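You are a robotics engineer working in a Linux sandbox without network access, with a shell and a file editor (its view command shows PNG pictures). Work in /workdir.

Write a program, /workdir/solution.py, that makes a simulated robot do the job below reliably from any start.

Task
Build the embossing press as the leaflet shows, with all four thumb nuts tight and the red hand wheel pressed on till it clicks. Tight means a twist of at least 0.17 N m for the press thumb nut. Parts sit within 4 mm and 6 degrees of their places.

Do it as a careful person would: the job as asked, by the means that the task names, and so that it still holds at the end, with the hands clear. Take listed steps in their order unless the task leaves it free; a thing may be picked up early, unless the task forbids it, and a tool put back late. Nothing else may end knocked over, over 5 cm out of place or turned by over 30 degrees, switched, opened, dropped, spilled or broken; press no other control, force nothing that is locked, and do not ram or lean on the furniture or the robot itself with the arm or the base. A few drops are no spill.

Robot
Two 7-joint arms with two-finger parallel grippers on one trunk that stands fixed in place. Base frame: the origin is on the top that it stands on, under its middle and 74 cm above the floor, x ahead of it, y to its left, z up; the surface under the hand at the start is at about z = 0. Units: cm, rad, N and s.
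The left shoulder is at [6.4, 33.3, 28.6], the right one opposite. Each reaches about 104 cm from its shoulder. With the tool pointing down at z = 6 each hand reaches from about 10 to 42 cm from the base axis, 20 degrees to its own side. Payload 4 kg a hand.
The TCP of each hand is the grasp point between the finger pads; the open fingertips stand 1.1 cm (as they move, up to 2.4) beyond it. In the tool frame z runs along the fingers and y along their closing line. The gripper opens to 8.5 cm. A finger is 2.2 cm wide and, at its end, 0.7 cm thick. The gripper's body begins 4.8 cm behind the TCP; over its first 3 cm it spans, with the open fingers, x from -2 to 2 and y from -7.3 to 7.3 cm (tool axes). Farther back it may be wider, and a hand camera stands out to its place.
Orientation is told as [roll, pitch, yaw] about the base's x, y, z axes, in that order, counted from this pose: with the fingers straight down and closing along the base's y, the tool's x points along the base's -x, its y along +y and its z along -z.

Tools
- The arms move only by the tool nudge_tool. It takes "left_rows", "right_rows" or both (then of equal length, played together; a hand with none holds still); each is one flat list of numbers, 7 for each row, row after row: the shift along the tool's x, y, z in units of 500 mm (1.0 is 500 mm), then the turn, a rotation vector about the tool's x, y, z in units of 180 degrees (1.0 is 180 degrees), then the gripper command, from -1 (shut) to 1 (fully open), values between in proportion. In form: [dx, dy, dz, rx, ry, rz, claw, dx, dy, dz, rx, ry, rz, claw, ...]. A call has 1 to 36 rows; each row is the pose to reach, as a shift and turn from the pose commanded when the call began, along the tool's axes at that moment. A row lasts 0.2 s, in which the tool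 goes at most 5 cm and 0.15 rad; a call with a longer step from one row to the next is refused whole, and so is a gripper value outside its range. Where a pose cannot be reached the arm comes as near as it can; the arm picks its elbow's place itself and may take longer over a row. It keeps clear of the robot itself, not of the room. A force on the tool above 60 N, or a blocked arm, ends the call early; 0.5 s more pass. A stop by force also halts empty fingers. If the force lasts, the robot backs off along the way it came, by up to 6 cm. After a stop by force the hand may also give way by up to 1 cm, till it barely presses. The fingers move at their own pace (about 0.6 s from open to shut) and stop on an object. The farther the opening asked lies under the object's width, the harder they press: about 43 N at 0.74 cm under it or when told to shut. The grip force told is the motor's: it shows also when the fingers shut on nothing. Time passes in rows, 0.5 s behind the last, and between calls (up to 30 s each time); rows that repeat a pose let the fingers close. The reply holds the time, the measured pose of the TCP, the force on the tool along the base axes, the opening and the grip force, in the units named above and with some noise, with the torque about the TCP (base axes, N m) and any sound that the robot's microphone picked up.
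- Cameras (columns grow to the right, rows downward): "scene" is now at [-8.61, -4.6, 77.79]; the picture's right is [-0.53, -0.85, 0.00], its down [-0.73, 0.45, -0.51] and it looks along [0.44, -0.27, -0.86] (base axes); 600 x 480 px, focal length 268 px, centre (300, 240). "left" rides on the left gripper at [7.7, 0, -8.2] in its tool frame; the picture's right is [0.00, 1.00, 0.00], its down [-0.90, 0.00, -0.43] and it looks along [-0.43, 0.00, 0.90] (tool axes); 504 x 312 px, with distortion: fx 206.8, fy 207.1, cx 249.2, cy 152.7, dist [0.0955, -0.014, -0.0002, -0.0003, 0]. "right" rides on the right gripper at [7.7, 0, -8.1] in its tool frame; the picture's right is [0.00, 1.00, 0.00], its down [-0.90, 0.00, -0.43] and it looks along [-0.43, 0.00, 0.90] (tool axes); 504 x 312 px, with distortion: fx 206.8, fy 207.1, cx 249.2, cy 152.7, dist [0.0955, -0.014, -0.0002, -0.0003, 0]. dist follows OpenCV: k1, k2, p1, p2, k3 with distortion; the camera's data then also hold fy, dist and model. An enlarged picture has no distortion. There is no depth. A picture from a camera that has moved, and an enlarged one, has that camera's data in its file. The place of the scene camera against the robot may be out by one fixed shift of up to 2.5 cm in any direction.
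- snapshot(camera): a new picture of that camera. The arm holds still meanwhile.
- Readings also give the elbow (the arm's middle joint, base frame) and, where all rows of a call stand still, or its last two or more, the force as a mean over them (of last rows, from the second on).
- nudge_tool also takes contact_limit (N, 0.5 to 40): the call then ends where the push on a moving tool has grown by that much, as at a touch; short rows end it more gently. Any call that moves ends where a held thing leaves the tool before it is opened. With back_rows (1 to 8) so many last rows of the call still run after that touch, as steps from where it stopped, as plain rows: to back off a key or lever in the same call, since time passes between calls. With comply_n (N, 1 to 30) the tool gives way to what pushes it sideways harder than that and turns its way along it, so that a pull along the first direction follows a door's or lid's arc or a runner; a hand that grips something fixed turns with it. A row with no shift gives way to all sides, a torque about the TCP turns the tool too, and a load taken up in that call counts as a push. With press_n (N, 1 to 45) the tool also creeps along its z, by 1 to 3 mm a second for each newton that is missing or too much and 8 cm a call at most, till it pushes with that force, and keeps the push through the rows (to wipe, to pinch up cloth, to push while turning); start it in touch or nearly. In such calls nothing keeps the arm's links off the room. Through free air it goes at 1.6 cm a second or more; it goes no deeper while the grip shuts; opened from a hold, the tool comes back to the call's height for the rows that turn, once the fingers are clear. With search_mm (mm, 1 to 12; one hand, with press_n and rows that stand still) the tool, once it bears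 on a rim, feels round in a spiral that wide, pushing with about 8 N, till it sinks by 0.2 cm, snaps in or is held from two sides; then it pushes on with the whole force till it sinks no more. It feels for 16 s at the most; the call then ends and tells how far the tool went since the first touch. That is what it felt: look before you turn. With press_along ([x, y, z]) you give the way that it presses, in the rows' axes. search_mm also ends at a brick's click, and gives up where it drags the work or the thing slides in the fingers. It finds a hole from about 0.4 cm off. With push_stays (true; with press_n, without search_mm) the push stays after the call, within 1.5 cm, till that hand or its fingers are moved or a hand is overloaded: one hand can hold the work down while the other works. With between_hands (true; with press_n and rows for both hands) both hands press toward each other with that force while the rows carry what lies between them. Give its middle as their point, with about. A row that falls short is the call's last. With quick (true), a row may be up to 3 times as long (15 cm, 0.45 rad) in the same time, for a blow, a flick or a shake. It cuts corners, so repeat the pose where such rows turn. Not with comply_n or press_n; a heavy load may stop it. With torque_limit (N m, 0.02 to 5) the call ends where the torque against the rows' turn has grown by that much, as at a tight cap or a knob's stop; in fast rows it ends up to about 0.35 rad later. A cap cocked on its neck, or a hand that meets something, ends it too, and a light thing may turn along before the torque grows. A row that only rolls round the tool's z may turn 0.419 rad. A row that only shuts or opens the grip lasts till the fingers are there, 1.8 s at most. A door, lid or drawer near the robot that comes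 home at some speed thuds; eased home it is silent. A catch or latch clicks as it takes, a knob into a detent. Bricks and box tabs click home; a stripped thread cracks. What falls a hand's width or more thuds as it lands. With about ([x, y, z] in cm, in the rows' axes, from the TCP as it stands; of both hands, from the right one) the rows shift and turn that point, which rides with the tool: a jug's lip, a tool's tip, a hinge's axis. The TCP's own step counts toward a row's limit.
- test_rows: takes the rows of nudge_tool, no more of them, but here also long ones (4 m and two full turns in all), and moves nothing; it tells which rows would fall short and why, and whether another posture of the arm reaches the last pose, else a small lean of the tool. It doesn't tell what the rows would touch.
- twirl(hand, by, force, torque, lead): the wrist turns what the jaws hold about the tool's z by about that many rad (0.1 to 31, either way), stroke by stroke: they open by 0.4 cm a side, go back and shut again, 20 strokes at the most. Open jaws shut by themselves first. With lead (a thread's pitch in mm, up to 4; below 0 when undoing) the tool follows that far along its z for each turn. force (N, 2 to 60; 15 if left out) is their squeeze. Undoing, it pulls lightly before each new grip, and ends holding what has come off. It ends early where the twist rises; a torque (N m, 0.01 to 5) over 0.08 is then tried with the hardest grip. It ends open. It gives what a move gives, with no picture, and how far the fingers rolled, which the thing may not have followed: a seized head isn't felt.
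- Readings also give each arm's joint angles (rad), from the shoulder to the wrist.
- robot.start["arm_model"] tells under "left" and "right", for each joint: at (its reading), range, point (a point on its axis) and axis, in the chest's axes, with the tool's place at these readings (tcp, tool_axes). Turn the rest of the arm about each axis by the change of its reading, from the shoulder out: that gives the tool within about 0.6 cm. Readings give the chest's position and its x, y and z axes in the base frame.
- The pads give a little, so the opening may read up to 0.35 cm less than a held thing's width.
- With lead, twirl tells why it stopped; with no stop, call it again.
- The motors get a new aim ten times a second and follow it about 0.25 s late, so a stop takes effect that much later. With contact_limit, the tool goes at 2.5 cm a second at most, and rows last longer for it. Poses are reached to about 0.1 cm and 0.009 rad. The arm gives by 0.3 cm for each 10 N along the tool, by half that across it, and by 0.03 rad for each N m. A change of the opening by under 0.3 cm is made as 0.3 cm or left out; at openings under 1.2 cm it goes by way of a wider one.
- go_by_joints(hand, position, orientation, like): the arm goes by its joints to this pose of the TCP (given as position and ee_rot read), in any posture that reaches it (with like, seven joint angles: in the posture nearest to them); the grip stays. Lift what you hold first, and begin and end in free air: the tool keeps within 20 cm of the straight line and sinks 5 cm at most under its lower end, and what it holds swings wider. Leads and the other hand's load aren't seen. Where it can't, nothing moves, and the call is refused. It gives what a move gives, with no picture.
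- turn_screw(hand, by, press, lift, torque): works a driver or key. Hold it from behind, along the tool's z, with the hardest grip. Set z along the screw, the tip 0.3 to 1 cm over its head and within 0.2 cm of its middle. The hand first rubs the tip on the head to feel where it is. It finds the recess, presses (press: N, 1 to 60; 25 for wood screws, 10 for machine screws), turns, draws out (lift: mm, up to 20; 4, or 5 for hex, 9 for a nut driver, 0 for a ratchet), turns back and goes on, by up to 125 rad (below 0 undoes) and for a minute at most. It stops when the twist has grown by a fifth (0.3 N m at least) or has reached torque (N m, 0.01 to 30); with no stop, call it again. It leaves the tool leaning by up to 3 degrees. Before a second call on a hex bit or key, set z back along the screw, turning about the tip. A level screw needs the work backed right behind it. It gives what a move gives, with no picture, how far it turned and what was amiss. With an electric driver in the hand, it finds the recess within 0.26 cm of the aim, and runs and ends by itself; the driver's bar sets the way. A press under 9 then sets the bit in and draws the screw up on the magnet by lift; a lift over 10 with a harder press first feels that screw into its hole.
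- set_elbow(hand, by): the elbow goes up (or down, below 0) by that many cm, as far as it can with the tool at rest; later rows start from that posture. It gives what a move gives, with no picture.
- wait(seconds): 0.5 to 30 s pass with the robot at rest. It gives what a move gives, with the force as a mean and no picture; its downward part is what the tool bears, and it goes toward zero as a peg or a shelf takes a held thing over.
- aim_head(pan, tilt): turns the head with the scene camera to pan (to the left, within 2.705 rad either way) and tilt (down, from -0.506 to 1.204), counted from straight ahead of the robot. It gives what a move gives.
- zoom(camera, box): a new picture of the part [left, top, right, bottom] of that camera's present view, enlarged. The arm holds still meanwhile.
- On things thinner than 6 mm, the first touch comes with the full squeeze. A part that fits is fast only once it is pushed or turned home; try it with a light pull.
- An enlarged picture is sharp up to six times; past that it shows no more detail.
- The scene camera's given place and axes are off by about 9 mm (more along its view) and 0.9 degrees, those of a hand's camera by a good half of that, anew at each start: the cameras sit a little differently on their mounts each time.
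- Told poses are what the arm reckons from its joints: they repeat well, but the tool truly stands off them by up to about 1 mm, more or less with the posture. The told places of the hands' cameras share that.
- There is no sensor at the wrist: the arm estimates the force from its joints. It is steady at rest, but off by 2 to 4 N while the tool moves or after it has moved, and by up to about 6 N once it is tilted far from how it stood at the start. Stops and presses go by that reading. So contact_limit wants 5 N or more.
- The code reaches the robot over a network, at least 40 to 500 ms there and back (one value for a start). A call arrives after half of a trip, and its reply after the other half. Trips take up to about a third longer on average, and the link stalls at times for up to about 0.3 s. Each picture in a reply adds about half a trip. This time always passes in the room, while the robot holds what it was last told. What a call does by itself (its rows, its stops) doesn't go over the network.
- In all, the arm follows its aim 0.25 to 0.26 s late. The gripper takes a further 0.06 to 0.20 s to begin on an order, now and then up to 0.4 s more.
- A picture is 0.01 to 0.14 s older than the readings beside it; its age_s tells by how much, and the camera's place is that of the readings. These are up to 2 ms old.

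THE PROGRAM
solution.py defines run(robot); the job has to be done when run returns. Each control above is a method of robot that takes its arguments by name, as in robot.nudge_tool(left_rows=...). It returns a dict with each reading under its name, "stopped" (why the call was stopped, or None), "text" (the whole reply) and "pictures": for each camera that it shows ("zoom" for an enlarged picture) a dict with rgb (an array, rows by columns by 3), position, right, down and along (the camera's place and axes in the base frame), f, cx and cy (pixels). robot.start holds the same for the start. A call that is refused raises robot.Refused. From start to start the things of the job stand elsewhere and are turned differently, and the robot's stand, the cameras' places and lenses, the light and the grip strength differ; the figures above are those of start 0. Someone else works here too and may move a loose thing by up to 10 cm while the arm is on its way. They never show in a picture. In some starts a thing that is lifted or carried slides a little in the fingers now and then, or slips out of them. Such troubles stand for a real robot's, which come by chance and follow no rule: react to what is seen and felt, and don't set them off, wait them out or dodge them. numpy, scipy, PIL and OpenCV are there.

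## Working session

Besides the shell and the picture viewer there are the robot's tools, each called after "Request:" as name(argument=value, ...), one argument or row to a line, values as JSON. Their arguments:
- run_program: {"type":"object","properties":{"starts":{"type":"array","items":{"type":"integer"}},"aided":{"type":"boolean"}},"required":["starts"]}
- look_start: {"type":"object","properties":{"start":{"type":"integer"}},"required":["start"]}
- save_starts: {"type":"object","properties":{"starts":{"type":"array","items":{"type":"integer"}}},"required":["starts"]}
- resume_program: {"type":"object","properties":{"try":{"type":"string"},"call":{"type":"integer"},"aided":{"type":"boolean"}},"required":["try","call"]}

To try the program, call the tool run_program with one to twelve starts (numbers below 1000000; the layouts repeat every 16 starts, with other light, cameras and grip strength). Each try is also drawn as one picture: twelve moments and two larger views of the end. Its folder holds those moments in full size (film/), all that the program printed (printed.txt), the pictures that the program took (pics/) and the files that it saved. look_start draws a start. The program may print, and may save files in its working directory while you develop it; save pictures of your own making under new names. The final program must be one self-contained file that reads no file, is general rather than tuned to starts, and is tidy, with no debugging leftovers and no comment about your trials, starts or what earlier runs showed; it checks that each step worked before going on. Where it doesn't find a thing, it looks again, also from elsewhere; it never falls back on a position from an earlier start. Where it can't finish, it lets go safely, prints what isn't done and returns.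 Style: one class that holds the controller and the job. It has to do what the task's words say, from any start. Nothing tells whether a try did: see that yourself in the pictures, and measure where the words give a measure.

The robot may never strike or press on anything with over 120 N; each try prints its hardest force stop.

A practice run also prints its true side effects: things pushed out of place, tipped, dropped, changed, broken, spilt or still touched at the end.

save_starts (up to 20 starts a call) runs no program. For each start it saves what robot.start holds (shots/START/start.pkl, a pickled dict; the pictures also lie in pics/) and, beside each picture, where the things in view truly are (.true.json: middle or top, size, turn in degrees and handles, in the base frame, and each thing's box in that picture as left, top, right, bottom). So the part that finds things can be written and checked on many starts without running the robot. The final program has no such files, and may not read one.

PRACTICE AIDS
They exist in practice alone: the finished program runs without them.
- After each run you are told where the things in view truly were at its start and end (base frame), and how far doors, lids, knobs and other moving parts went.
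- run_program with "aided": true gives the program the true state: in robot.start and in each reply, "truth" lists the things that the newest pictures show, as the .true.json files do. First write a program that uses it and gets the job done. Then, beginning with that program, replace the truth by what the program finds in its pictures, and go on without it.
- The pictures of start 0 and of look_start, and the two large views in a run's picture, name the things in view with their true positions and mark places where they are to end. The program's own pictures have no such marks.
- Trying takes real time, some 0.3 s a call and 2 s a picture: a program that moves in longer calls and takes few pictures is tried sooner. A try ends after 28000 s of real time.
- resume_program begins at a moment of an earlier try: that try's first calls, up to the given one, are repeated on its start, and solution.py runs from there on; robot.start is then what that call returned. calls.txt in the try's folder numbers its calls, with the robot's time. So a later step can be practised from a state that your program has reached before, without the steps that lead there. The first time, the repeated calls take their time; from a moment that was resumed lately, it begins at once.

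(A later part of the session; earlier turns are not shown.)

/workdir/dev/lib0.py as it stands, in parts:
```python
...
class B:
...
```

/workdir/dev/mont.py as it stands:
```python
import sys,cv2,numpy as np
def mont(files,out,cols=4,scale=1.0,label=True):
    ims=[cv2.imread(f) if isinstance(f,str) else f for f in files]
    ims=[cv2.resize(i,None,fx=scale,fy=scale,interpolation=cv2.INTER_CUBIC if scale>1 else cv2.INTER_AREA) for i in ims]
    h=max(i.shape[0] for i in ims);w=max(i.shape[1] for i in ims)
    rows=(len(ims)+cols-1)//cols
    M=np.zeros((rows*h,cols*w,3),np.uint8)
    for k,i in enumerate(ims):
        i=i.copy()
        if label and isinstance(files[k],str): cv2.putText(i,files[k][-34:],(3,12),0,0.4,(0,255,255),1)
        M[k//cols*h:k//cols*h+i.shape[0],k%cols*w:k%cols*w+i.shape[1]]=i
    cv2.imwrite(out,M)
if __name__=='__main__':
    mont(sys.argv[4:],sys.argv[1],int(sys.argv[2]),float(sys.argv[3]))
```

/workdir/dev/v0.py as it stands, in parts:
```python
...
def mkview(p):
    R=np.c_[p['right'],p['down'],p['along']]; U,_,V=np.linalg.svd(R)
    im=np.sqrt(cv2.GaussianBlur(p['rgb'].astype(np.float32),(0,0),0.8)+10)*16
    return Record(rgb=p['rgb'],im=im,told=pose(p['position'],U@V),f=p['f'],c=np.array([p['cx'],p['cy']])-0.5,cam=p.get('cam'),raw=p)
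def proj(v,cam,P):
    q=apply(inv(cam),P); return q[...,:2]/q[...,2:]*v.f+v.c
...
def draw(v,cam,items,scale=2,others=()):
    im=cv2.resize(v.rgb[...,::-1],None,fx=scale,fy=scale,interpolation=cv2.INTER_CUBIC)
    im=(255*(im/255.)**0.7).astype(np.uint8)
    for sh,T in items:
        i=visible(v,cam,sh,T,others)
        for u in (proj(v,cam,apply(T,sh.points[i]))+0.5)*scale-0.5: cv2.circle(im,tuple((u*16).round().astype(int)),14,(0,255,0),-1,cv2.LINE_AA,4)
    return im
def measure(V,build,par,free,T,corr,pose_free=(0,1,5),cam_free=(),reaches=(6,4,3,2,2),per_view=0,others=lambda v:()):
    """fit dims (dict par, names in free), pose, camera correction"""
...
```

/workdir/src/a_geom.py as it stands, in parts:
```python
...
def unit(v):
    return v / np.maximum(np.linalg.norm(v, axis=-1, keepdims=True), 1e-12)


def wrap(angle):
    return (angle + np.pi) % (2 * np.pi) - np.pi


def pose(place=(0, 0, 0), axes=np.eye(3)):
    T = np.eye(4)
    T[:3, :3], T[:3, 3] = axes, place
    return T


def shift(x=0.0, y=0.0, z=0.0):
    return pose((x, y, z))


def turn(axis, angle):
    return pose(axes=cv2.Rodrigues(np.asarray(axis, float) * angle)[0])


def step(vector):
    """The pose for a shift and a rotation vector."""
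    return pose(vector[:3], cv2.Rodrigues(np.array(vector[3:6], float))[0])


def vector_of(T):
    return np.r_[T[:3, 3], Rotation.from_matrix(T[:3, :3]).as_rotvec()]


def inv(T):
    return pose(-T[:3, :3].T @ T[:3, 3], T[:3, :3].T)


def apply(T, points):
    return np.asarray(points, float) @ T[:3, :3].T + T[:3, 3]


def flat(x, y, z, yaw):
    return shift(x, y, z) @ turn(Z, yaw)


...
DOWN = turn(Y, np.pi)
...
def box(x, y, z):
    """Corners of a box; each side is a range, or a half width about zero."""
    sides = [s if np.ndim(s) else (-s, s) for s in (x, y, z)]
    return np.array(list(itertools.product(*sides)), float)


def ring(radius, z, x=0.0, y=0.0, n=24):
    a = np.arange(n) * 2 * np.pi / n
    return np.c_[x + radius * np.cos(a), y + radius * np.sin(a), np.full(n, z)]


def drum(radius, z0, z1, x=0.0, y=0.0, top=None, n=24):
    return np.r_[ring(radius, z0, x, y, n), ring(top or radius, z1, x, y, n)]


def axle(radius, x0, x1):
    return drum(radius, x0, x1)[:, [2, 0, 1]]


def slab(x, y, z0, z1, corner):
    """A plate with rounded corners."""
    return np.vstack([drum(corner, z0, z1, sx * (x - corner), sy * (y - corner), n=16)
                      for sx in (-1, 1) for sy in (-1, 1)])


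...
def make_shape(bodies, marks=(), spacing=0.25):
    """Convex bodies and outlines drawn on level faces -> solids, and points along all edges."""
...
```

```bash
cd /workdir/dev; export OMP_NUM_THREADS=1 OPENBLAS_NUM_THREADS=1; cat > m3.py <<'E'
from v0 import *
A=pickle.load(open('/workdir/runs/004_start1/log.pkl','rb'));B=pickle.load(open('/workdir/runs/003_start1/log.pkl','rb'))
corr=step([0.1407,0.4205,-0.131,0.0015,0.0053,0.0046])
ims=[]
def frame(p):
    p=Record(**p); S=[box(p.t,p.s,(0,p.b))]
    for s in(-1,1):
        S.append(np.array([[x,s*y,z] for x in(-p.t,p.t) for y,z in[(p.s,0),(p.w,0),(p.w,p.h),(p.s+p.c,p.h),(p.s,p.h-p.cz)]]))
    return make_shape(S,[ring(p.r,p.h,0,s*p.ry,12) for s in(-1,1)])
V=[mkview(p) for p in [B[6],B[7],B[8]]+A[9:12]+A[13:15]]
par,T,_,C=measure(V,frame,dict(t=.7,s=.62,b=1.4,w=3.6,h=8.8,c=.2,cz=.3,r=.33,ry=2.6),'t s b w c cz r ry'.split(),flat(21.5,-67.3,.6,np.radians(91)),corr,pose_free=(0,1,2,5),reaches=(8,6,4,3,2,2),per_view=0.01)
ims+=[draw(V[k],C[k],[(frame(par),T)],1.6) for k in (1,4)]
def block(p):
    p=Record(**p); S=[box(p.cx,p.cy,(0,p.h))]+[box(sorted((s*p.f0,s*p.f1)),p.fy,(p.fz,p.h)) for s in(-1,1)]
    return make_shape(S,spacing=.12)
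V=[mkview(p) for p in [B[6],B[8]]+A[9:14]]
par,T,_,C=measure(V,block,dict(cx=.8,cy=.57,h=2.2,f0=.78,f1=1.05,fy=1.1,fz=.9),'cy f0 f1 fy fz'.split(),flat(24.4,-59.7,.6,np.radians(91)),corr,pose_free=(0,1,2,5),reaches=(8,6,4,3,2,2),per_view=0.01)
ims+=[draw(V[k],C[k],[(block(par),T)],1.6) for k in (5,6)]
def drive(p):
    p=Record(**p); return make_shape([axle(p.R,-p.L,p.L),axle(p.r,-p.a,-p.L),axle(p.r,p.L,p.b),axle(p.r2,p.b,p.e)])
V=[mkview(p) for p in [B[9]]+A[16:19]]
par,T,_,C=measure(V,drive,dict(R=1.5,L=3.2,r=.6,a=5.2,b=5.2,r2=.48,e=7.4),'R L r a b r2 e'.split(),flat(38.5,-66,2.4,np.radians(91)),corr,pose_free=(0,1,2,5),reaches=(10,8,6,4,3,2,2),per_view=0.01)
ims+=[draw(V[k],C[k],[(drive(par),T)],1.6) for k in (0,1)]
def steel(p):
    p=Record(**p); return make_shape([axle(p.R,-p.L,p.L),axle(p.r,-p.a,-p.L),axle(p.r,p.L,p.a)])
V=[mkview(p) for p in [B[9],B[6],B[7],A[16]]]
par,T,_,C=measure(V,steel,dict(R=1.5,L=3.2,r=.6,a=5.2),'R L r a'.split(),flat(31,-65.1,2.4,np.radians(91)),corr,pose_free=(0,1,2,5),reaches=(8,6,4,3,2,2),per_view=0.01)
mont(ims,'m.png',2,1)
E
time python3 m3.py
cat > m4.py <<'E'
from v0 import *
A=pickle.load(open('/workdir/runs/004_start1/log.pkl','rb'))
ims=[]
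def die(p):
    p=Record(**p); return make_shape([box(p.x,p.y,(0,p.h))])
V=[mkview(A[k]) for k in (21,26,32,38,24,30,19)]
T=flat(34.5,-9.3,1.4,np.radians(89))
# rough camera correction from die centroids
cs=[]
for v in V[:4]:
    r=v.rgb.astype(float); m=((r[...,0]>150)&(r[...,1]>110)&((r[...,2]<0.6*r[...,0])|(r[...,1]>245))).astype(np.uint8)
    n,l,st,c=cv2.connectedComponentsWithStats(cv2.morphologyEx(m,cv2.MORPH_CLOSE,np.ones((9,9))));cs.append(c[1+st[1:,4].argmax()])
x=least_squares(lambda x:np.r_[np.concatenate([proj(v,v.told@step(np.r_[x,0,0,0]),[34.5,-9.3,1.8])-c for v,c in zip(V,cs)]),x*3],np.zeros(3)).x;print(x)
par,T,corr,C=measure(V,die,dict(x=2.4,y=1.6,h=.4),['h'],T,step(np.r_[x,0,0,0]),cam_free=range(6),reaches=(12,8,6,4,3,2,2),per_view=0.01)
def bed(p):
    p=Record(**p); S=[box(p.x,(-p.y,p.y),(0,p.f)),box(p.x,(p.p1,p.y),(p.f,p.h)),box(p.x,(-p.y,p.p0),(p.f,p.h))]+[box(sorted((s*p.px,s*p.x)),(p.p0,p.p1),(p.f,p.rz)) for s in(-1,1)]
    return make_shape(S)
V=[mkview(A[k]) for k in (19,20,24,25,30,31,36,37)]
par,T,corr,C=measure(V,bed,dict(x=2.8,y=7.5,h=1,f=.55,p0=-6.75,p1=-3.4,px=2.48,rz=.75),'f p0 p1 px rz'.split(),flat(28.9,-16.5,1.4,np.radians(89)),corr,cam_free=range(6),reaches=(12,8,6,4,3,2,2),per_view=0.01)
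ims+=[draw(V[k],C[k],[(bed(par),T)],1.6) for k in (5,7)]
def plate(p):
    p=Record(**p); return make_shape([slab(p.x,p.y,0,p.h,p.c),box(p.hx,p.hy,(p.h,p.hz))],[ring(p.r,p.h,a*4.1,b*2.6,12) for a in(-1,1) for b in(-1,1)])
V=[mkview(A[k]) for k in (24,29,35,30)]
par,T,_,C=measure(V,plate,dict(x=5.2,y=3.7,h=.8,c=.6,hx=.5,hy=2.3,hz=3,r=.34),'h hx hy hz r'.split(),flat(14.9,-13,.6,np.radians(89)),corr,reaches=(8,6,4,3,2,2),per_view=0.01)
ims+=[draw(V[k],C[k],[(plate(par),T)],1.6) for k in (2,)]
def wheel(p):
    p=Record(**p); return make_shape([drum(p.R,p.z0,p.z1),drum(p.r,p.z1,p.z2),drum(1.0,0,p.z0)])
V=[mkview(A[k]) for k in (22,27,33,39,19,24)]
par,T,_,C=measure(V,wheel,dict(R=2.5,z0=.9,z1=1.9,r=1.15,z2=2.2),'R z0 z1 r z2'.split(),flat(26,-8.5,.6,0),corr,pose_free=(0,1),reaches=(12,8,6,4,4),per_view=0.01)
ims+=[draw(V[k],C[k],[(wheel(par),T)],1.6) for k in (2,)]
def nut(p):
    p=Record(**p); return make_shape([drum(p.R,0,p.h)],[ring(p.r,p.h,n=16)])
V=[mkview(A[k]) for k in (23,28,34,40)]
par,T,_,C=measure(V,nut,dict(R=1.15,h=1.4,r=.33),'R h r'.split(),flat(25.2,-1.9,.6,0),corr,pose_free=(0,1),reaches=(12,8,6,4,4),per_view=0.01)
ims+=[draw(V[k],C[k],[(nut(par),T)],1.6) for k in (2,)]
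mont(ims,'m2.png',2,1)
E
time python3 m4.py
```

```text
{'t': 0.703, 's': 0.622, 'b': 1.264, 'w': 3.591, 'c': 0.194, 'cz': 0.168, 'r': 0.32, 'ry': 2.611}
pose [ 21.54  -67.222   0.649] 90.93 corr [ 0.1407  0.4205 -0.131   0.0015  0.0053  0.0046]
med [0.24, 0.23, 0.25, 0.16, 0.16, 0.13, 0.18, 0.41]
[[-0.02, -0.02, -0.01], [0.01, -0.0, -0.01], [-0.01, 0.03, -0.01], [-0.0, 0.02, -0.0], [-0.01, 0.01, -0.0], [-0.0, 0.02, -0.01], [0.03, -0.01, 0.01], [0.0, -0.04, 0.03]]
{'cy': 0.599, 'f0': 0.739, 'f1': 1.047, 'fy': 1.101, 'fz': 1.117}
pose [ 24.424 -59.657   0.672] 90.89 corr [ 0.1407  0.4205 -0.131   0.0015  0.0053  0.0046]
med [0.34, 0.23, 0.14, 0.15, 0.14, 0.14, 0.15]
[[-0.01, -0.02, -0.01], [-0.01, 0.02, -0.01], [-0.0, 0.01, -0.0], [-0.01, 0.01, -0.0], [-0.0, 0.01, -0.0], [0.0, 0.0, -0.0], [0.04, -0.02, 0.02]]
{'R': 1.497, 'L': 3.236, 'r': 0.602, 'a': 5.112, 'b': 5.107, 'r2': 0.454, 'e': 7.293}
pose [ 38.492 -65.926   2.51 ] 90.94 corr [ 0.1407  0.4205 -0.131   0.0015  0.0053  0.0046]
med [0.48, 0.32, 0.22, 0.24]
[[-0.04, 0.01, -0.02], [0.01, -0.01, 0.01], [0.02, -0.01, 0.0], [0.02, 0.0, 0.0]]
{'R': 1.502, 'L': 3.219, 'r': 0.595, 'a': 5.109}
pose [ 31.011 -65.043   2.526] 90.99 corr [ 0.1407  0.4205 -0.131   0.0015  0.0053  0.0046]
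med [0.32, 0.28, 0.19, 0.2]
[[-0.01, 0.02, -0.0], [-0.01, 0.01, -0.01], [-0.0, -0.01, 0.0], [0.02, -0.02, 0.01]]
[-0.33348499  0.2303902   0.06998007]
{'h': 0.393}
pose [34.521 -9.282  1.4  ] 89.16 corr [ 0.0096  0.3095  0.3364  0.014  -0.0108 -0.0033]
med [0.14, 0.21, 0.19, 0.28, 0.35, 0.82, 0.77]
[[-0.01, -0.02, 0.0], [-0.03, -0.03, -0.0], [-0.01, 0.01, -0.01], [0.05, 0.03, 0.01], [-0.0, -0.01, -0.0], [0.01, 0.01, -0.0], [-0.0, -0.0, -0.0]]
{'f': 0.715, 'p0': -6.724, 'p1': -3.372, 'px': 2.523, 'rz': 0.704}
pose [ 28.973 -16.431   1.4  ] 88.9 corr [ 0.0849  0.4393  0.2547  0.0191 -0.0118  0.0022]
med [0.15, 0.45, 0.34, 0.22, 0.32, 0.48, 0.27, 0.35]
[[-0.02, -0.0, -0.01], [-0.02, -0.01, 0.01], [-0.02, 0.0, -0.0], [-0.01, -0.0, -0.01], [0.01, 0.01, -0.01], [-0.01, 0.0, 0.01], [0.04, 0.0, 0.0], [0.02, 0.0, 0.02]]
{'h': 0.748, 'hx': 0.486, 'hy': 2.312, 'hz': 3.042, 'r': 0.29}
pose [ 15.028 -12.922   0.6  ] 88.93 corr [ 0.0849  0.4393  0.2547  0.0191 -0.0118  0.0022]
med [0.41, 0.59, 0.26, 0.17]
[[-0.03, -0.02, 0.01], [0.0, -0.0, -0.0], [0.04, 0.03, -0.02], [-0.01, -0.01, 0.01]]
{'R': 2.505, 'z0': 0.63, 'z1': 1.733, 'r': 1.137, 'z2': 2.093}
pose [26.116 -8.451  0.6  ] 0.0 corr [ 0.0849  0.4393  0.2547  0.0191 -0.0118  0.0022]
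med [1.26, 1.22, 1.36, 1.35, 0.96, 0.9]
[[0.0, -0.02, -0.0], [-0.0, 0.0, -0.0], [-0.0, 0.02, -0.02], [0.02, 0.0, 0.02], [-0.01, 0.01, 0.0], [-0.01, -0.01, 0.0]]
{'R': 1.152, 'h': 1.395, 'r': 0.326}
pose [25.269 -1.84   0.6  ] 0.0 corr [ 0.0849  0.4393  0.2547  0.0191 -0.0118  0.0022]
med [1.58, 1.63, 1.63, 1.1]
[[-0.01, -0.03, -0.0], [-0.02, 0.02, 0.0], [0.0, 0.0, -0.0], [0.02, 0.01, 0.01]]
real	0m10.891s
user	0m10.669s
sys	0m0.188s

real	0m13.530s
user	0m13.323s
sys	0m0.200s
```

View /workdir/dev/m.png

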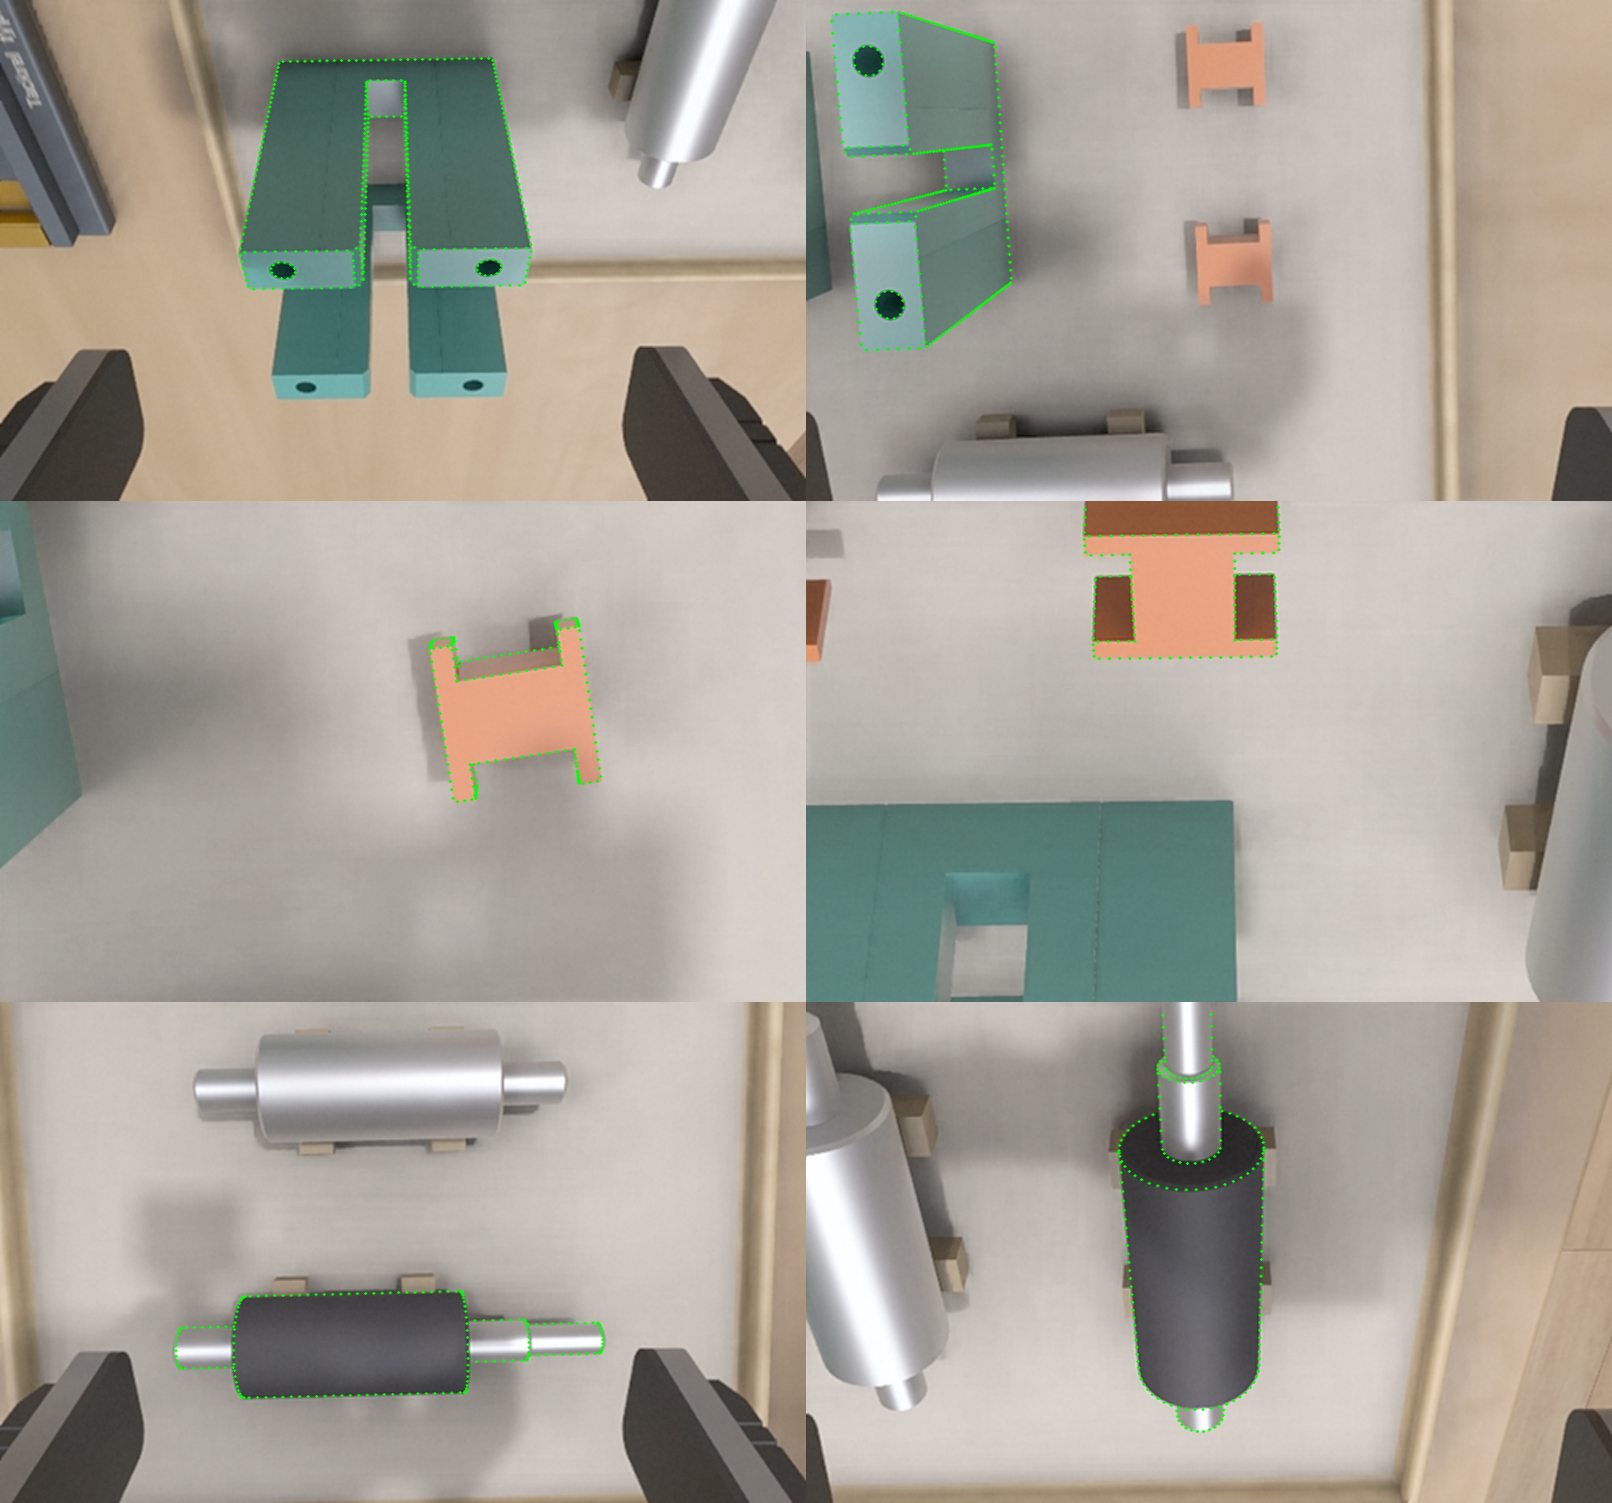

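View /workdir/dev/m2.png

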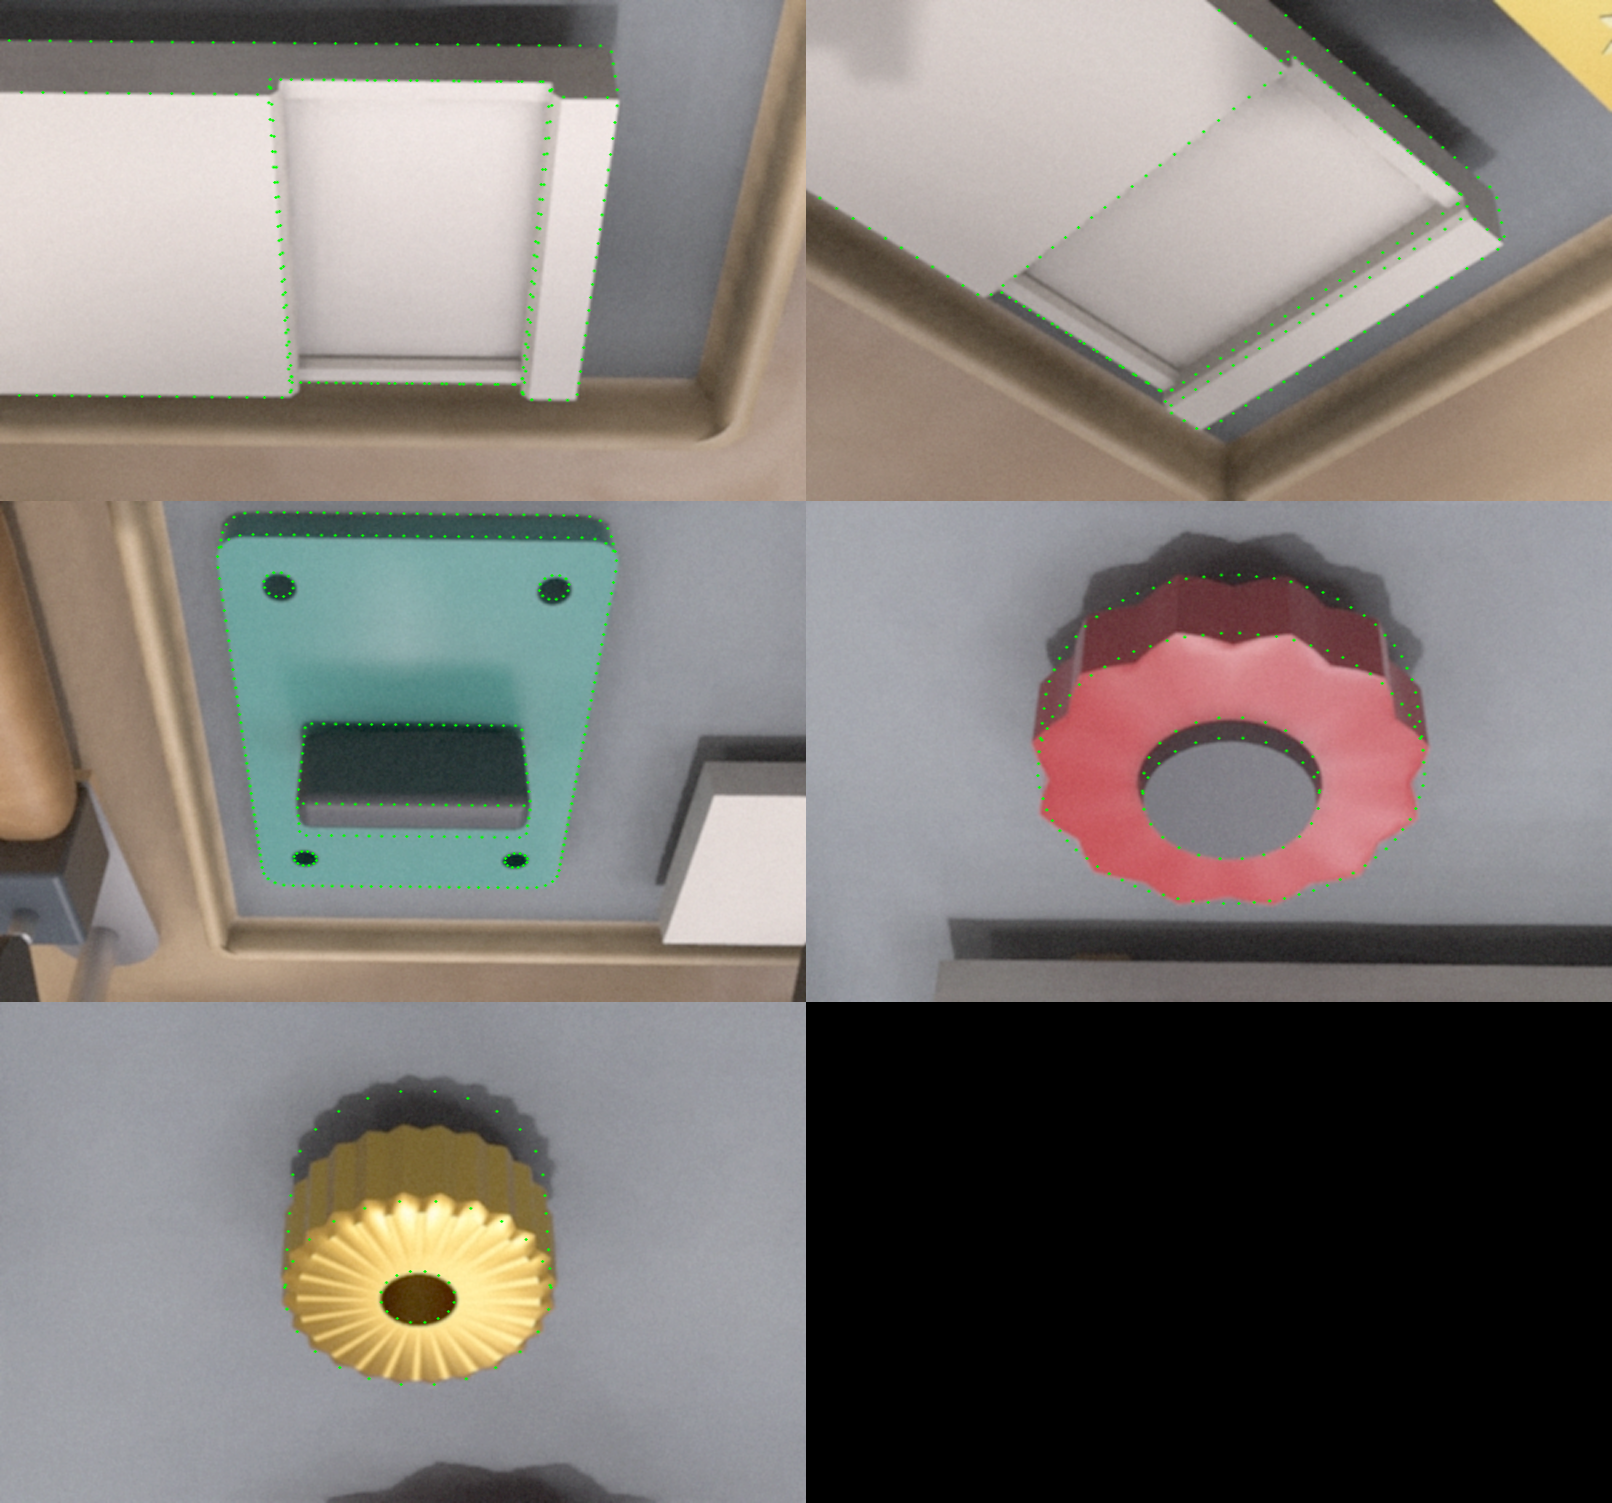

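```bash
cd /workdir; cat > src/c_kin.py <<'E'


# ---------------------------------------------------------------- arm kinematics

def arm_from(model, chest):
    """The joint screws of one arm in the base frame."""
    axes = unit(np.array(model["axis"], float) @ chest[:3, :3].T)
    tool_axes = Rotation.from_matrix(np.array(model["tool_axes"], float).T).as_matrix()
    points = apply(chest, model["point"])
    return Record(at=np.array(model["at"]), limits=np.array(model["range"]), axes=axes, points=points,
                  cross=np.array([np.cross(np.eye(3), a) for a in axes]), tool=chest @ pose(model["tcp"], tool_axes),
                  foot=points[0])


def forward(arm, q):
    """Tool poses, joint points and joint axes for rows of joint angles."""
    T = np.tile(np.eye(4), (len(q), 1, 1))
    points, axes = np.empty((2, len(q), 7, 3))
    for j, K in enumerate(arm.cross):
        points[:, j] = T[:, :3, :3] @ arm.points[j] + T[:, :3, 3]
        axes[:, j] = T[:, :3, :3] @ arm.axes[j]
        a = (q[:, j] - arm.at[j])[:, None, None]
        joint = np.tile(np.eye(4), (len(q), 1, 1))
        joint[:, :3, :3] += np.sin(a) * K + (1 - np.cos(a)) * (K @ K)
        joint[:, :3, 3] = arm.points[j] - joint[:, :3, :3] @ arm.points[j]
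        T = T @ joint
    return T @ arm.tool, points, axes


def solve_joints(arm, goals, q, rounds):
    """Brings rows of joint angles to their goals with the third joint kept; also tells which arrived."""
    q = q.copy()
    for _ in range(rounds):
        T, points, axes = forward(arm, q)
        error = np.c_[(goals[:, :3, 3] - T[:, :3, 3]) / 30,
                      Rotation.from_matrix(goals[:, :3, :3] @ T[:, :3, :3].transpose(0, 2, 1)).as_rotvec()]
        size = np.linalg.norm(error, axis=1)
        if size.max() < 1e-3:
            break
        J = np.concatenate([np.cross(axes, T[:, None, :3, 3] - points) / 30, axes], axis=2)
        J[:, 2] = 0
        damping = (1e-4 + 0.05 * size ** 2)[:, None, None] * np.eye(6)
        q += (J @ np.linalg.solve(J.transpose(0, 2, 1) @ J + damping, error[..., None]))[..., 0].clip(-0.5, 0.5)
    return wrap(q), size < 3e-3


def postures(arm, paths):
    """For each path of tool poses: the cost of the best elbow-up posture along it, and its first joint angles."""
    paths = np.asarray(paths)
    swivels = np.array([0.0, -0.35, 0.35, -0.8, 0.8])
    goals = np.repeat(paths, len(swivels), axis=0)
    q = np.zeros((len(goals), 7)) + [0, 0.4, 0, 1.6, 0, 1.15, 0]
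    q[:, 2] = np.tile(swivels, len(paths))
    wrist = goals[:, 0, :3, 3] - 31 * goals[:, 0, :3, 2] - arm.foot
    T, points, axes = forward(arm, q)
    now = points[:, 5] - arm.foot
    q[:, 0] = wrap(np.arctan2(wrist[:, 1], wrist[:, 0]) - np.arctan2(now[:, 1], now[:, 0])) * np.sign(arm.axes[0, 2])
    T, points, axes = forward(arm, q)
    q[:, 6] = np.arctan2((np.cross(T[:, :3, 0], goals[:, 0, :3, 0]) * axes[:, 6]).sum(axis=1),
                         (T[:, :3, 0] * goals[:, 0, :3, 0]).sum(axis=1))
    cost = 0.3 * np.abs(q[:, 2])
    worst = np.full(len(q), np.inf)
    for k in range(paths.shape[1]):
        before = q
        q, arrived = solve_joints(arm, goals[:, k], q, 14)
        if k == 0:
            first = q
        else:
            arrived &= np.abs(q - before).max(axis=1) < 2.0
        room = np.minimum(q - arm.limits[:, 0], arm.limits[:, 1] - q)
        room[:, 3] = np.minimum(2.5 * (arm.limits[3, 1] - q[:, 3]), 0.7 * (q[:, 3] - 0.2))
        room[:, 5] = np.minimum(2 * room[:, 5], q[:, 5] - 0.05)
        worst = np.minimum(worst, np.where(arrived, room.min(axis=1), -1))
    cost = np.where(worst > 0.1, cost + 3 * np.maximum(0.7 - worst, 0) ** 2 / 0.36, np.inf).reshape(len(paths), -1)
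    best = cost.argmin(axis=1)
    return cost.min(axis=1), first.reshape(len(paths), -1, 7)[np.arange(len(paths)), best]
E
cat > dev/k1.py <<'E'
import pickle,time
exec(open('/workdir/src/a_geom.py').read()+open('/workdir/src/c_kin.py').read())
s=pickle.load(open('/workdir/shots/1/start.pkl','rb'))
chest=pose(s['chest position'],Rotation.from_matrix(np.array(s['chest axes']).T).as_matrix())
A={h:arm_from(s['arm_model'][h],chest) for h in('left','right')}
L=pickle.load(open('/workdir/runs/004_start1/log.pkl','rb'))
for h in A:
    P=[p for p in L if p['cam']==h]
    T,_,_=forward(A[h],np.array([p['q'] for p in P]))
    print(h,np.abs(T[:,:3,3]-[p['pose'][0] for p in P]).max(0))
t=time.time()
for h in A:
  for x in (18,22,26,30,34,40):
    c,q=postures(A[h],[[flat(x,-38,z,y)@DOWN for z in (22,7)] for y in np.arange(0,6.28,0.785)])
    print(h,x,c.round(2))
print(time.time()-t); print(q.round(2))
E
cd dev; python3 k1.py
```

```text
left [0.12155983 0.06431758 0.06034268]
right [0.07398945 0.07091499 0.03870455]
left 18 [inf inf inf inf inf inf inf inf]
left 22 [inf inf inf inf inf inf inf inf]
left 26 [inf inf inf inf inf inf inf inf]
left 30 [inf inf inf inf inf inf inf inf]
left 34 [inf inf inf inf inf inf inf inf]
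left 40 [inf inf inf inf inf inf inf inf]
right 18 [inf inf inf inf inf inf inf inf]
right 22 [inf inf inf inf inf inf inf inf]
right 26 [inf inf inf inf inf inf inf inf]
right 30 [2.76 2.36 2.27 2.27 2.28 2.28 2.28 2.28]
right 34 [2.62 1.01 0.57 0.57 0.57 0.57 0.57 0.57]
right 40 [1.65 0.33 0.3  0.3  0.3  0.3  0.3  0.3 ]
0.24364542961120605
[[ 0.51  0.22  0.8   1.97 -0.19  1.02 -2.77]
 [ 0.51  0.22  0.8   1.97 -0.19  1.02 -1.98]
 [-0.8   0.28 -0.8   1.93  0.23  1.03 -1.68]
 [-0.8   0.28 -0.8   1.93  0.23  1.03 -0.89]
 [-0.8   0.28 -0.8   1.93  0.23  1.02 -0.11]
 [-0.8   0.28 -0.8   1.93  0.23  1.02  0.68]
 [-0.8   0.28 -0.8   1.93  0.23  1.02  1.46]
 [-0.8   0.28 -0.8   1.93  0.23  1.02  2.25]]
```

```bash
cd /workdir; sed -i 's/q\[:, 5\] - 0.05)/q[:, 5] + 0.4)/' src/c_kin.py; cat > dev/ctl0.py <<'E'
import pickle,time
class C:
    def __init__(s,robot):
        s.robot=robot; s.state=robot.start; s.log=[]
        import os
        st=robot.start
        chest=pose(st['chest position'],Rotation.from_matrix(np.array(st['chest axes']).T).as_matrix())
        am=st.get('arm_model') or pickle.load(open('/workdir/shots/1/start.pkl','rb'))['arm_model']
        s.arms={h:arm_from(am[h],chest) for h in('left','right')}
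        s.claw={h:(1 if st[h+'_gripper_force']<5 and st[h+'_grip_width']>8.4 else -1 if st[h+'_gripper_force']>5 else st[h+'_grip_width']/4.25-1) for h in s.arms}
    def call(s,name,**k):
        r=getattr(s.robot,name)(**k)
        if 'left_position' in r: s.state=r
        return r
    def tcp(s,h): return pose(s.state[h+'_position'],Rotation.from_euler('xyz',s.state[h+'_ee_rot']).as_matrix())@DOWN
    def show(s,h,tag=''):
        r=s.state
        extra=[l for l in r['text'].split('\n') if not l.startswith(('left_','right_','chest','head','time','left joints','right joints'))]
        print(tag,h[0],r['time'],r[h+'_position'],r[h+'_ee_rot'],'F',r[h+'_wrist_force'],'T',r[h+'_ft_torque'],'w',r[h+'_grip_width'],r[h+'_gripper_force'],'q',np.round(r[h+'_joint angles'],2).tolist(),extra)
    def move(s,h,goal,pace=3.0,turn_pace=0.12,hold=1,width=None,**k):
        if width is not None: s.claw[h]=width/4.25-1
        v=vector_of(inv(s.tcp(h))@goal)
        n=int(min(36-hold,max(1,np.ceil(np.linalg.norm(v[:3])/pace),np.ceil(np.linalg.norm(v[3:])/turn_pace))))
        rows=[np.r_[v[:3]/50*i/n,v[3:]/np.pi*i/n,s.claw[h]] for i in list(range(1,n+1))+[n]*hold]
        return s.call('nudge_tool',**{h+'_rows':np.concatenate(rows).tolist()},**k)
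    def grip(s,h,width):
        s.claw[h]=width/4.25-1
        return s.call('nudge_tool',**{h+'_rows':[0,0,0,0,0,0,s.claw[h]]})
    def go(s,h,goal,then=()):
        c,q=postures(s.arms[h],[[goal]+list(then)])
        if not np.isfinite(c[0]): print('no posture',goal[:3,3])
        return s.call('go_by_joints',hand=h,position=goal[:3,3].tolist(),orientation=Rotation.from_matrix(goal[:3,:3]@DOWN[:3,:3]).as_euler('xyz').tolist(),like=q[0].tolist())
    def pic(s,cam,box=None,tag=''):
        r=s.robot.snapshot(camera=cam) if box is None else s.robot.zoom(camera=cam,box=[int(b) for b in box])
        p=dict(r['pictures'][cam if box is None else 'zoom']); p['tag']=tag;p['cam']=cam;p['box']=box
        if cam!='scene': p['tcp']=s.tcp(cam);p['q']=s.state[cam+'_joint angles'];p['w']=s.state[cam+'_grip_width']
        s.log.append(p); pickle.dump(s.log,open('log.pkl','wb')); return p
E
cat > dev/e3.py <<'E'
def run(robot):
    c=C(robot); h='right'
    B=flat(24.48,-36.35,0,np.radians(22.4))
    opts=[(s,f,t) for s in(1,-1) for f in(0,np.pi) for t in(0,.3,-.3,.6,-.6)]
    G=[shift(0,4.8*s,4.3)@turn(Y,t)@turn(Z,f)@DOWN for s,f,t in opts]
    N=flat(35,-39,0,np.radians(-30))
    cost,q=postures(c.arms[h],[[shift(z=14)@B@g,B@g,N@g] for g in G]); print(cost.round(1))
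    g=G[cost.argmin()]; print(opts[cost.argmin()])
    c.grip(h,3.0)
    c.go(h,shift(z=18)@B@g,[B@g,N@g]); c.show(h,'go'); print((shift(z=18)@B@g)[:3,3])
    c.call('wait',seconds=0.5); c.show(h,'wait')
    c.move(h,shift(z=3)@B@g); c.show(h,'dn')
    c.move(h,B@g,pace=0.5,contact_limit=8); c.show(h,'dn'); print((B@g)[:3,3])
    c.move(h,B@g,hold=2); c.show(h,'fix')
    c.grip(h,0); c.show(h,'grip')
    c.pic(h,[0,0,504,312])
    c.move(h,shift(x=2)@c.tcp(h),pace=0.3,hold=0); c.show(h,'drag')
    c.call('wait',seconds=0.5); c.show(h,'wait')
    c.move(h,shift(z=1.5)@c.tcp(h),pace=0.3,hold=3); c.show(h,'lift')
    c.pic(h,[0,0,504,312])
    c.move(h,shift(z=1.5)@N@g,pace=1,hold=3); c.show(h,'moved')
    c.move(h,N@g,pace=0.3,hold=3); c.show(h,'down')
    c.grip(h,3); c.move(h,shift(z=16)@N@g); c.show(h,'up')
    for b in ([123,75,375,231],[186,114,312,192],[207,127,291,179],[300,40,426,118]): c.pic(h,b)
E
cat src/a_geom.py src/c_kin.py dev/ctl0.py dev/e3.py > solution.py
```

```text
(no output)
```

Request:
run_program(
  starts=[1],
)

```text
start 1: the program ran to its end; ended at 30 s after 20 calls; force stops 1, the hardest at 60 N; side effects: none; picture: runs/005_start1/film.png
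truly, at the start (base frame, cm): embossing press base middle [24.5, -36.4, 6.3], turned 22.0 degrees; teal side frame middle [21.6, -72.8, 5.0], turned 91.0 degrees; orange pressure block middle [18.9, -59.8, 1.7], turned 91.0 degrees; teal side frame middle [21.5, -67.3, 5.0], turned 91.0 degrees; orange pressure block middle [24.4, -59.7, 1.7], turned 91.0 degrees; steel roller middle [31.0, -65.1, 2.4], turned 107.0 degrees; black drive roller middle [38.5, -64.9, 2.4], turned -99.0 degrees; white press bed middle [28.9, -16.5, 1.9], turned 89.0 degrees; brass star die middle [34.5, -9.3, 1.6], turned 89.0 degrees; teal top plate middle [14.9, -13.0, 2.1], turned 89.0 degrees; press thumb nut middle [13.6, -1.7, 1.3], turned 89.0 degrees; press thumb nut middle [19.4, -1.8, 1.3], turned 89.0 degrees; press thumb nut middle [25.2, -1.9, 1.3], turned 89.0 degrees; press thumb nut middle [31.0, -1.9, 1.3], turned 89.0 degrees; red hand wheel middle [26.0, -8.5, 1.7], turned 89.0 degrees; press bed tray middle [24.5, -9.7, 0.8], turned 89.0 degrees
truly, at the end (base frame, cm): embossing press base middle [36.2, -39.6, 6.3], turned -32.0 degrees; teal side frame middle [21.6, -72.8, 5.0], turned 91.0 degrees; teal side frame middle [21.5, -67.3, 5.0], turned 91.0 degrees; white press bed middle [28.9, -16.5, 1.9], turned 89.0 degrees; brass star die middle [34.5, -9.3, 1.6], turned 89.0 degrees; teal top plate middle [14.9, -13.0, 2.1], turned 89.0 degrees; press thumb nut middle [13.6, -1.7, 1.3], turned 89.0 degrees; press thumb nut middle [19.4, -1.8, 1.3], turned 89.0 degrees; press thumb nut middle [25.2, -1.9, 1.3], turned 89.0 degrees; press thumb nut middle [31.0, -1.9, 1.3], turned 89.0 degrees; red hand wheel middle [26.0, -8.5, 1.7], turned 89.0 degrees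; press bed tray middle [24.5, -9.7, 0.8], turned 89.0 degrees; press roller tray middle [30.0, -65.1, 0.9], turned 91.0 degrees; roller handle middle [6.0, -13.9, 2.5], turned 90.0 degrees
0.04, 2.06, 0.1, 1.42, 0.11] []
[ 22.65086219 -31.91217904  22.3       ]
wait r 8.3 [22.68, -31.87, 22.29] [0.0, -0.602, -2.747] F [-0.2, 1.4, -1.5] T [-0.2, 0.17, 0.06] w 2.99 0.1 q [0.2, 0.26, -0.04, 2.06, 0.1, 1.42, 0.11] []
dn r 10.1 [21.81, -32.16, 8.21] [0.026, -0.552, -2.777] F [-15.5, -2.3, 32.2] T [0.01, -2.31, -0.3] w 3.02 1.3 q [0.24, 0.55, 0.01, 2.28, 0.12, 0.86, 0.04] []
dn r 11.2 [22.16, -31.84, 7.47] [0.025, -0.548, -2.766] F [-1.2, 1.0, -0.8] T [0.0, 0.1, -0.09] w 2.99 0.1 q [0.25, 0.57, 0.01, 2.28, 0.12, 0.84, 0.04] ["stopped in row 2 (right hand): the force on the tool changed by as much as was asked; the commanded pose now lies on the row's line, as far along as the tool got"]
[ 22.65086219 -31.91217904   4.3       ]
fix r 12.9 [21.25, -32.3, 5.36] [0.008, -0.539, -2.763] F [-4.8, -1.7, -0.7] T [0.26, -0.61, -0.24] w 2.95 0.0 q [0.23, 0.62, 0.01, 2.32, 0.13, 0.73, 0.04] ['stops so far: 1, the hardest at 60 N', 'stopped in row 4 (right hand): the force on the tool passed its limit at 60 N (the readings are from after the stop); the commanded pose is now the measured one']
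grip r 13.9 [21.21, -32.3, 5.5] [0.012, -0.546, -2.768] F [-2.9, -0.2, 3.3] T [0.03, -0.37, -0.6] w 1.01 35.3 q [0.23, 0.62, 0.01, 2.32, 0.13, 0.74, 0.04] ['stops so far: 1, the hardest at 60 N']
drag r 16.0 [22.74, -32.31, 5.52] [0.007, -0.548, -2.765] F [-10.9, 1.6, 11.3] T [0.35, -1.11, -0.44] w 1.01 34.5 q [0.22, 0.64, 0.01, 2.27, 0.13, 0.78, 0.06] ['stops so far: 1, the hardest at 60 N']
wait r 17.0 [22.91, -32.28, 5.5] [0.005, -0.547, -2.763] F [-8.8, 0.7, -0.2] T [0.07, -0.06, -0.52] w 1.01 34.8 q [0.22, 0.63, 0.01, 2.26, 0.13, 0.78, 0.06] ['stops so far: 1, the hardest at 60 N']
lift r 19.2 [23.34, -32.28, 6.41] [-0.012, -0.565, -2.744] F [1.6, 0.4, -17.6] T [0.52, 0.36, -0.09] w 1.04 34.9 q [0.2, 0.62, 0.0, 2.23, 0.12, 0.85, 0.09] ['stops so far: 1, the hardest at 60 N']
moved r 23.5 [37.26, -34.68, 6.46] [-0.004, -0.588, 2.615] F [-1.1, 4.1, -13.8] T [0.15, -0.14, -0.26] w 1.01 35.2 q [-0.14, 0.78, 0.14, 1.77, -0.27, 1.18, -0.09] ['stops so far: 1, the hardest at 60 N']
down r 26.2 [37.08, -34.54, 5.62] [0.012, -0.55, 2.602] F [-13.0, 9.6, 21.3] T [-0.93, -1.38, -0.45] w 1.01 34.6 q [-0.12, 0.78, 0.14, 1.81, -0.27, 1.12, -0.1] ['stops so far: 1, the hardest at 60 N']
up r 29.2 [38.49, -35.8, 19.18] [-0.024, -0.667, 2.641] F [0.5, 0.4, -1.9] T [0.02, 0.21, -0.23] w 2.95 0.1 q [-0.17, 0.64, 0.14, 1.57, -0.23, 1.59, -0.13] ['stops so far: 1, the hardest at 60 N']
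```

```bash
cd /workdir; cat > dev/e4.py <<'E'
def run(robot):
    c=C(robot)
    c.go('right',flat(40,-35,25,np.pi/2)@DOWN); c.call('wait',seconds=0.5); c.show('right')
    # left camera looks level along -y
    Rl=turn(Z,-np.pi/2)@turn(Y,-np.pi/2+0.445)@DOWN
    cam=np.array([40,-3,33.]); P=pose(cam-Rl[:3,:3]@[7.7,0,-8.2],Rl[:3,:3])
    print(P[:3,3])
    try:
        c.call('go_by_joints',hand='left',position=P[:3,3].tolist(),orientation=Rotation.from_matrix(P[:3,:3]@DOWN[:3,:3]).as_euler('xyz').tolist())
    except robot.Refused as e: print(e)
    c.call('wait',seconds=0.5); c.show('left')
    for yaw in (np.pi/2,np.pi):
        c.move('right',flat(40,-35,25,yaw)@DOWN,hold=3); c.show('right')
        for w in (8.5,5.0,2.4):
            c.grip('right',w)
            p=c.pic('left',[123,75,375,231]); p['other']=c.tcp('right'); p['ow']=c.state['right_grip_width']
    pickle.dump(c.log,open('log.pkl','wb'))
E
cat src/a_geom.py src/c_kin.py dev/ctl0.py dev/e4.py > solution.py
```

```text
(no output)
```

Request:
run_program(
  starts=[1],
)

```text
start 1: the program ran to its end; ended at 28 s after 18 calls; force stops 0; side effects: none; picture: runs/006_start1/film.png
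truly, at the start (base frame, cm): embossing press base middle [24.5, -36.4, 6.3], turned 22.0 degrees; teal side frame middle [21.6, -72.8, 5.0], turned 91.0 degrees; orange pressure block middle [18.9, -59.8, 1.7], turned 91.0 degrees; teal side frame middle [21.5, -67.3, 5.0], turned 91.0 degrees; orange pressure block middle [24.4, -59.7, 1.7], turned 91.0 degrees; steel roller middle [31.0, -65.1, 2.4], turned 107.0 degrees; black drive roller middle [38.5, -64.9, 2.4], turned -99.0 degrees; white press bed middle [28.9, -16.5, 1.9], turned 89.0 degrees; brass star die middle [34.5, -9.3, 1.6], turned 89.0 degrees; teal top plate middle [14.9, -13.0, 2.1], turned 89.0 degrees; press thumb nut middle [13.6, -1.7, 1.3], turned 89.0 degrees; press thumb nut middle [19.4, -1.8, 1.3], turned 89.0 degrees; press thumb nut middle [25.2, -1.9, 1.3], turned 89.0 degrees; press thumb nut middle [31.0, -1.9, 1.3], turned 89.0 degrees; red hand wheel middle [26.0, -8.5, 1.7], turned 89.0 degrees; press bed tray middle [24.5, -9.7, 0.8], turned 89.0 degrees
truly, at the end (base frame, cm): embossing press base middle [24.5, -36.4, 6.3], turned 22.0 degrees; teal side frame middle [21.6, -72.8, 5.0], turned 91.0 degrees; orange pressure block middle [18.9, -59.8, 1.7], turned 91.0 degrees; teal side frame middle [21.5, -67.3, 5.0], turned 91.0 degrees; orange pressure block middle [24.4, -59.7, 1.7], turned 91.0 degrees; steel roller middle [31.0, -65.1, 2.4], turned 107.0 degrees; black drive roller middle [38.5, -64.9, 2.4], turned -99.0 degrees; white press bed middle [28.9, -16.5, 1.9], turned 89.0 degrees; brass star die middle [34.5, -9.3, 1.6], turned 89.0 degrees; teal top plate middle [14.9, -13.0, 2.1], turned 89.0 degrees; press thumb nut middle [13.6, -1.7, 1.3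], turned 89.0 degrees; press thumb nut middle [19.4, -1.8, 1.3], turned 89.0 degrees; press thumb nut middle [25.2, -1.9, 1.3], turned 89.0 degrees; press thumb nut middle [31.0, -1.9, 1.3], turned 89.0 degrees; red hand wheel middle [26.0, -8.5, 1.7], turned 89.0 degrees; press bed tray middle [24.5, -9.7, 0.8], turned 89.0 degrees
 r 4.2 [40.05, -34.97, 25.0] [0.002, 0.003, 1.572] F [0.2, 0.4, -1.4] T [0.12, -0.08, -0.16] w 8.53 0.1 q [-0.06, 0.15, -0.01, 1.9, 0.0, 1.1, -1.52] []
[ 40.         -13.71593313  36.42034751]
 l 15.8 [40.0, -13.71, 36.36] [0.002, -1.122, -1.573] F [-3.1, -0.3, -1.3] T [-0.22, 0.18, 0.67] w 8.53 0.1 q [0.37, 0.34, -0.17, 1.87, -1.42, 0.86, -1.1] []
 r 17.1 [39.95, -35.06, 25.0] [-0.005, -0.002, 1.572] F [0.2, 0.1, -1.4] T [0.17, -0.06, -0.04] w 8.53 0.2 q [-0.07, 0.14, -0.0, 1.9, -0.0, 1.09, -1.5] []
 r 24.5 [39.99, -34.98, 24.99] [0.0, -0.004, 3.142] F [0.0, 0.8, 0.1] T [-0.07, -0.06, -0.15] w 2.45 0.0 q [-0.2, 0.15, -0.16, 1.89, 0.03, 1.1, 0.03] []
```

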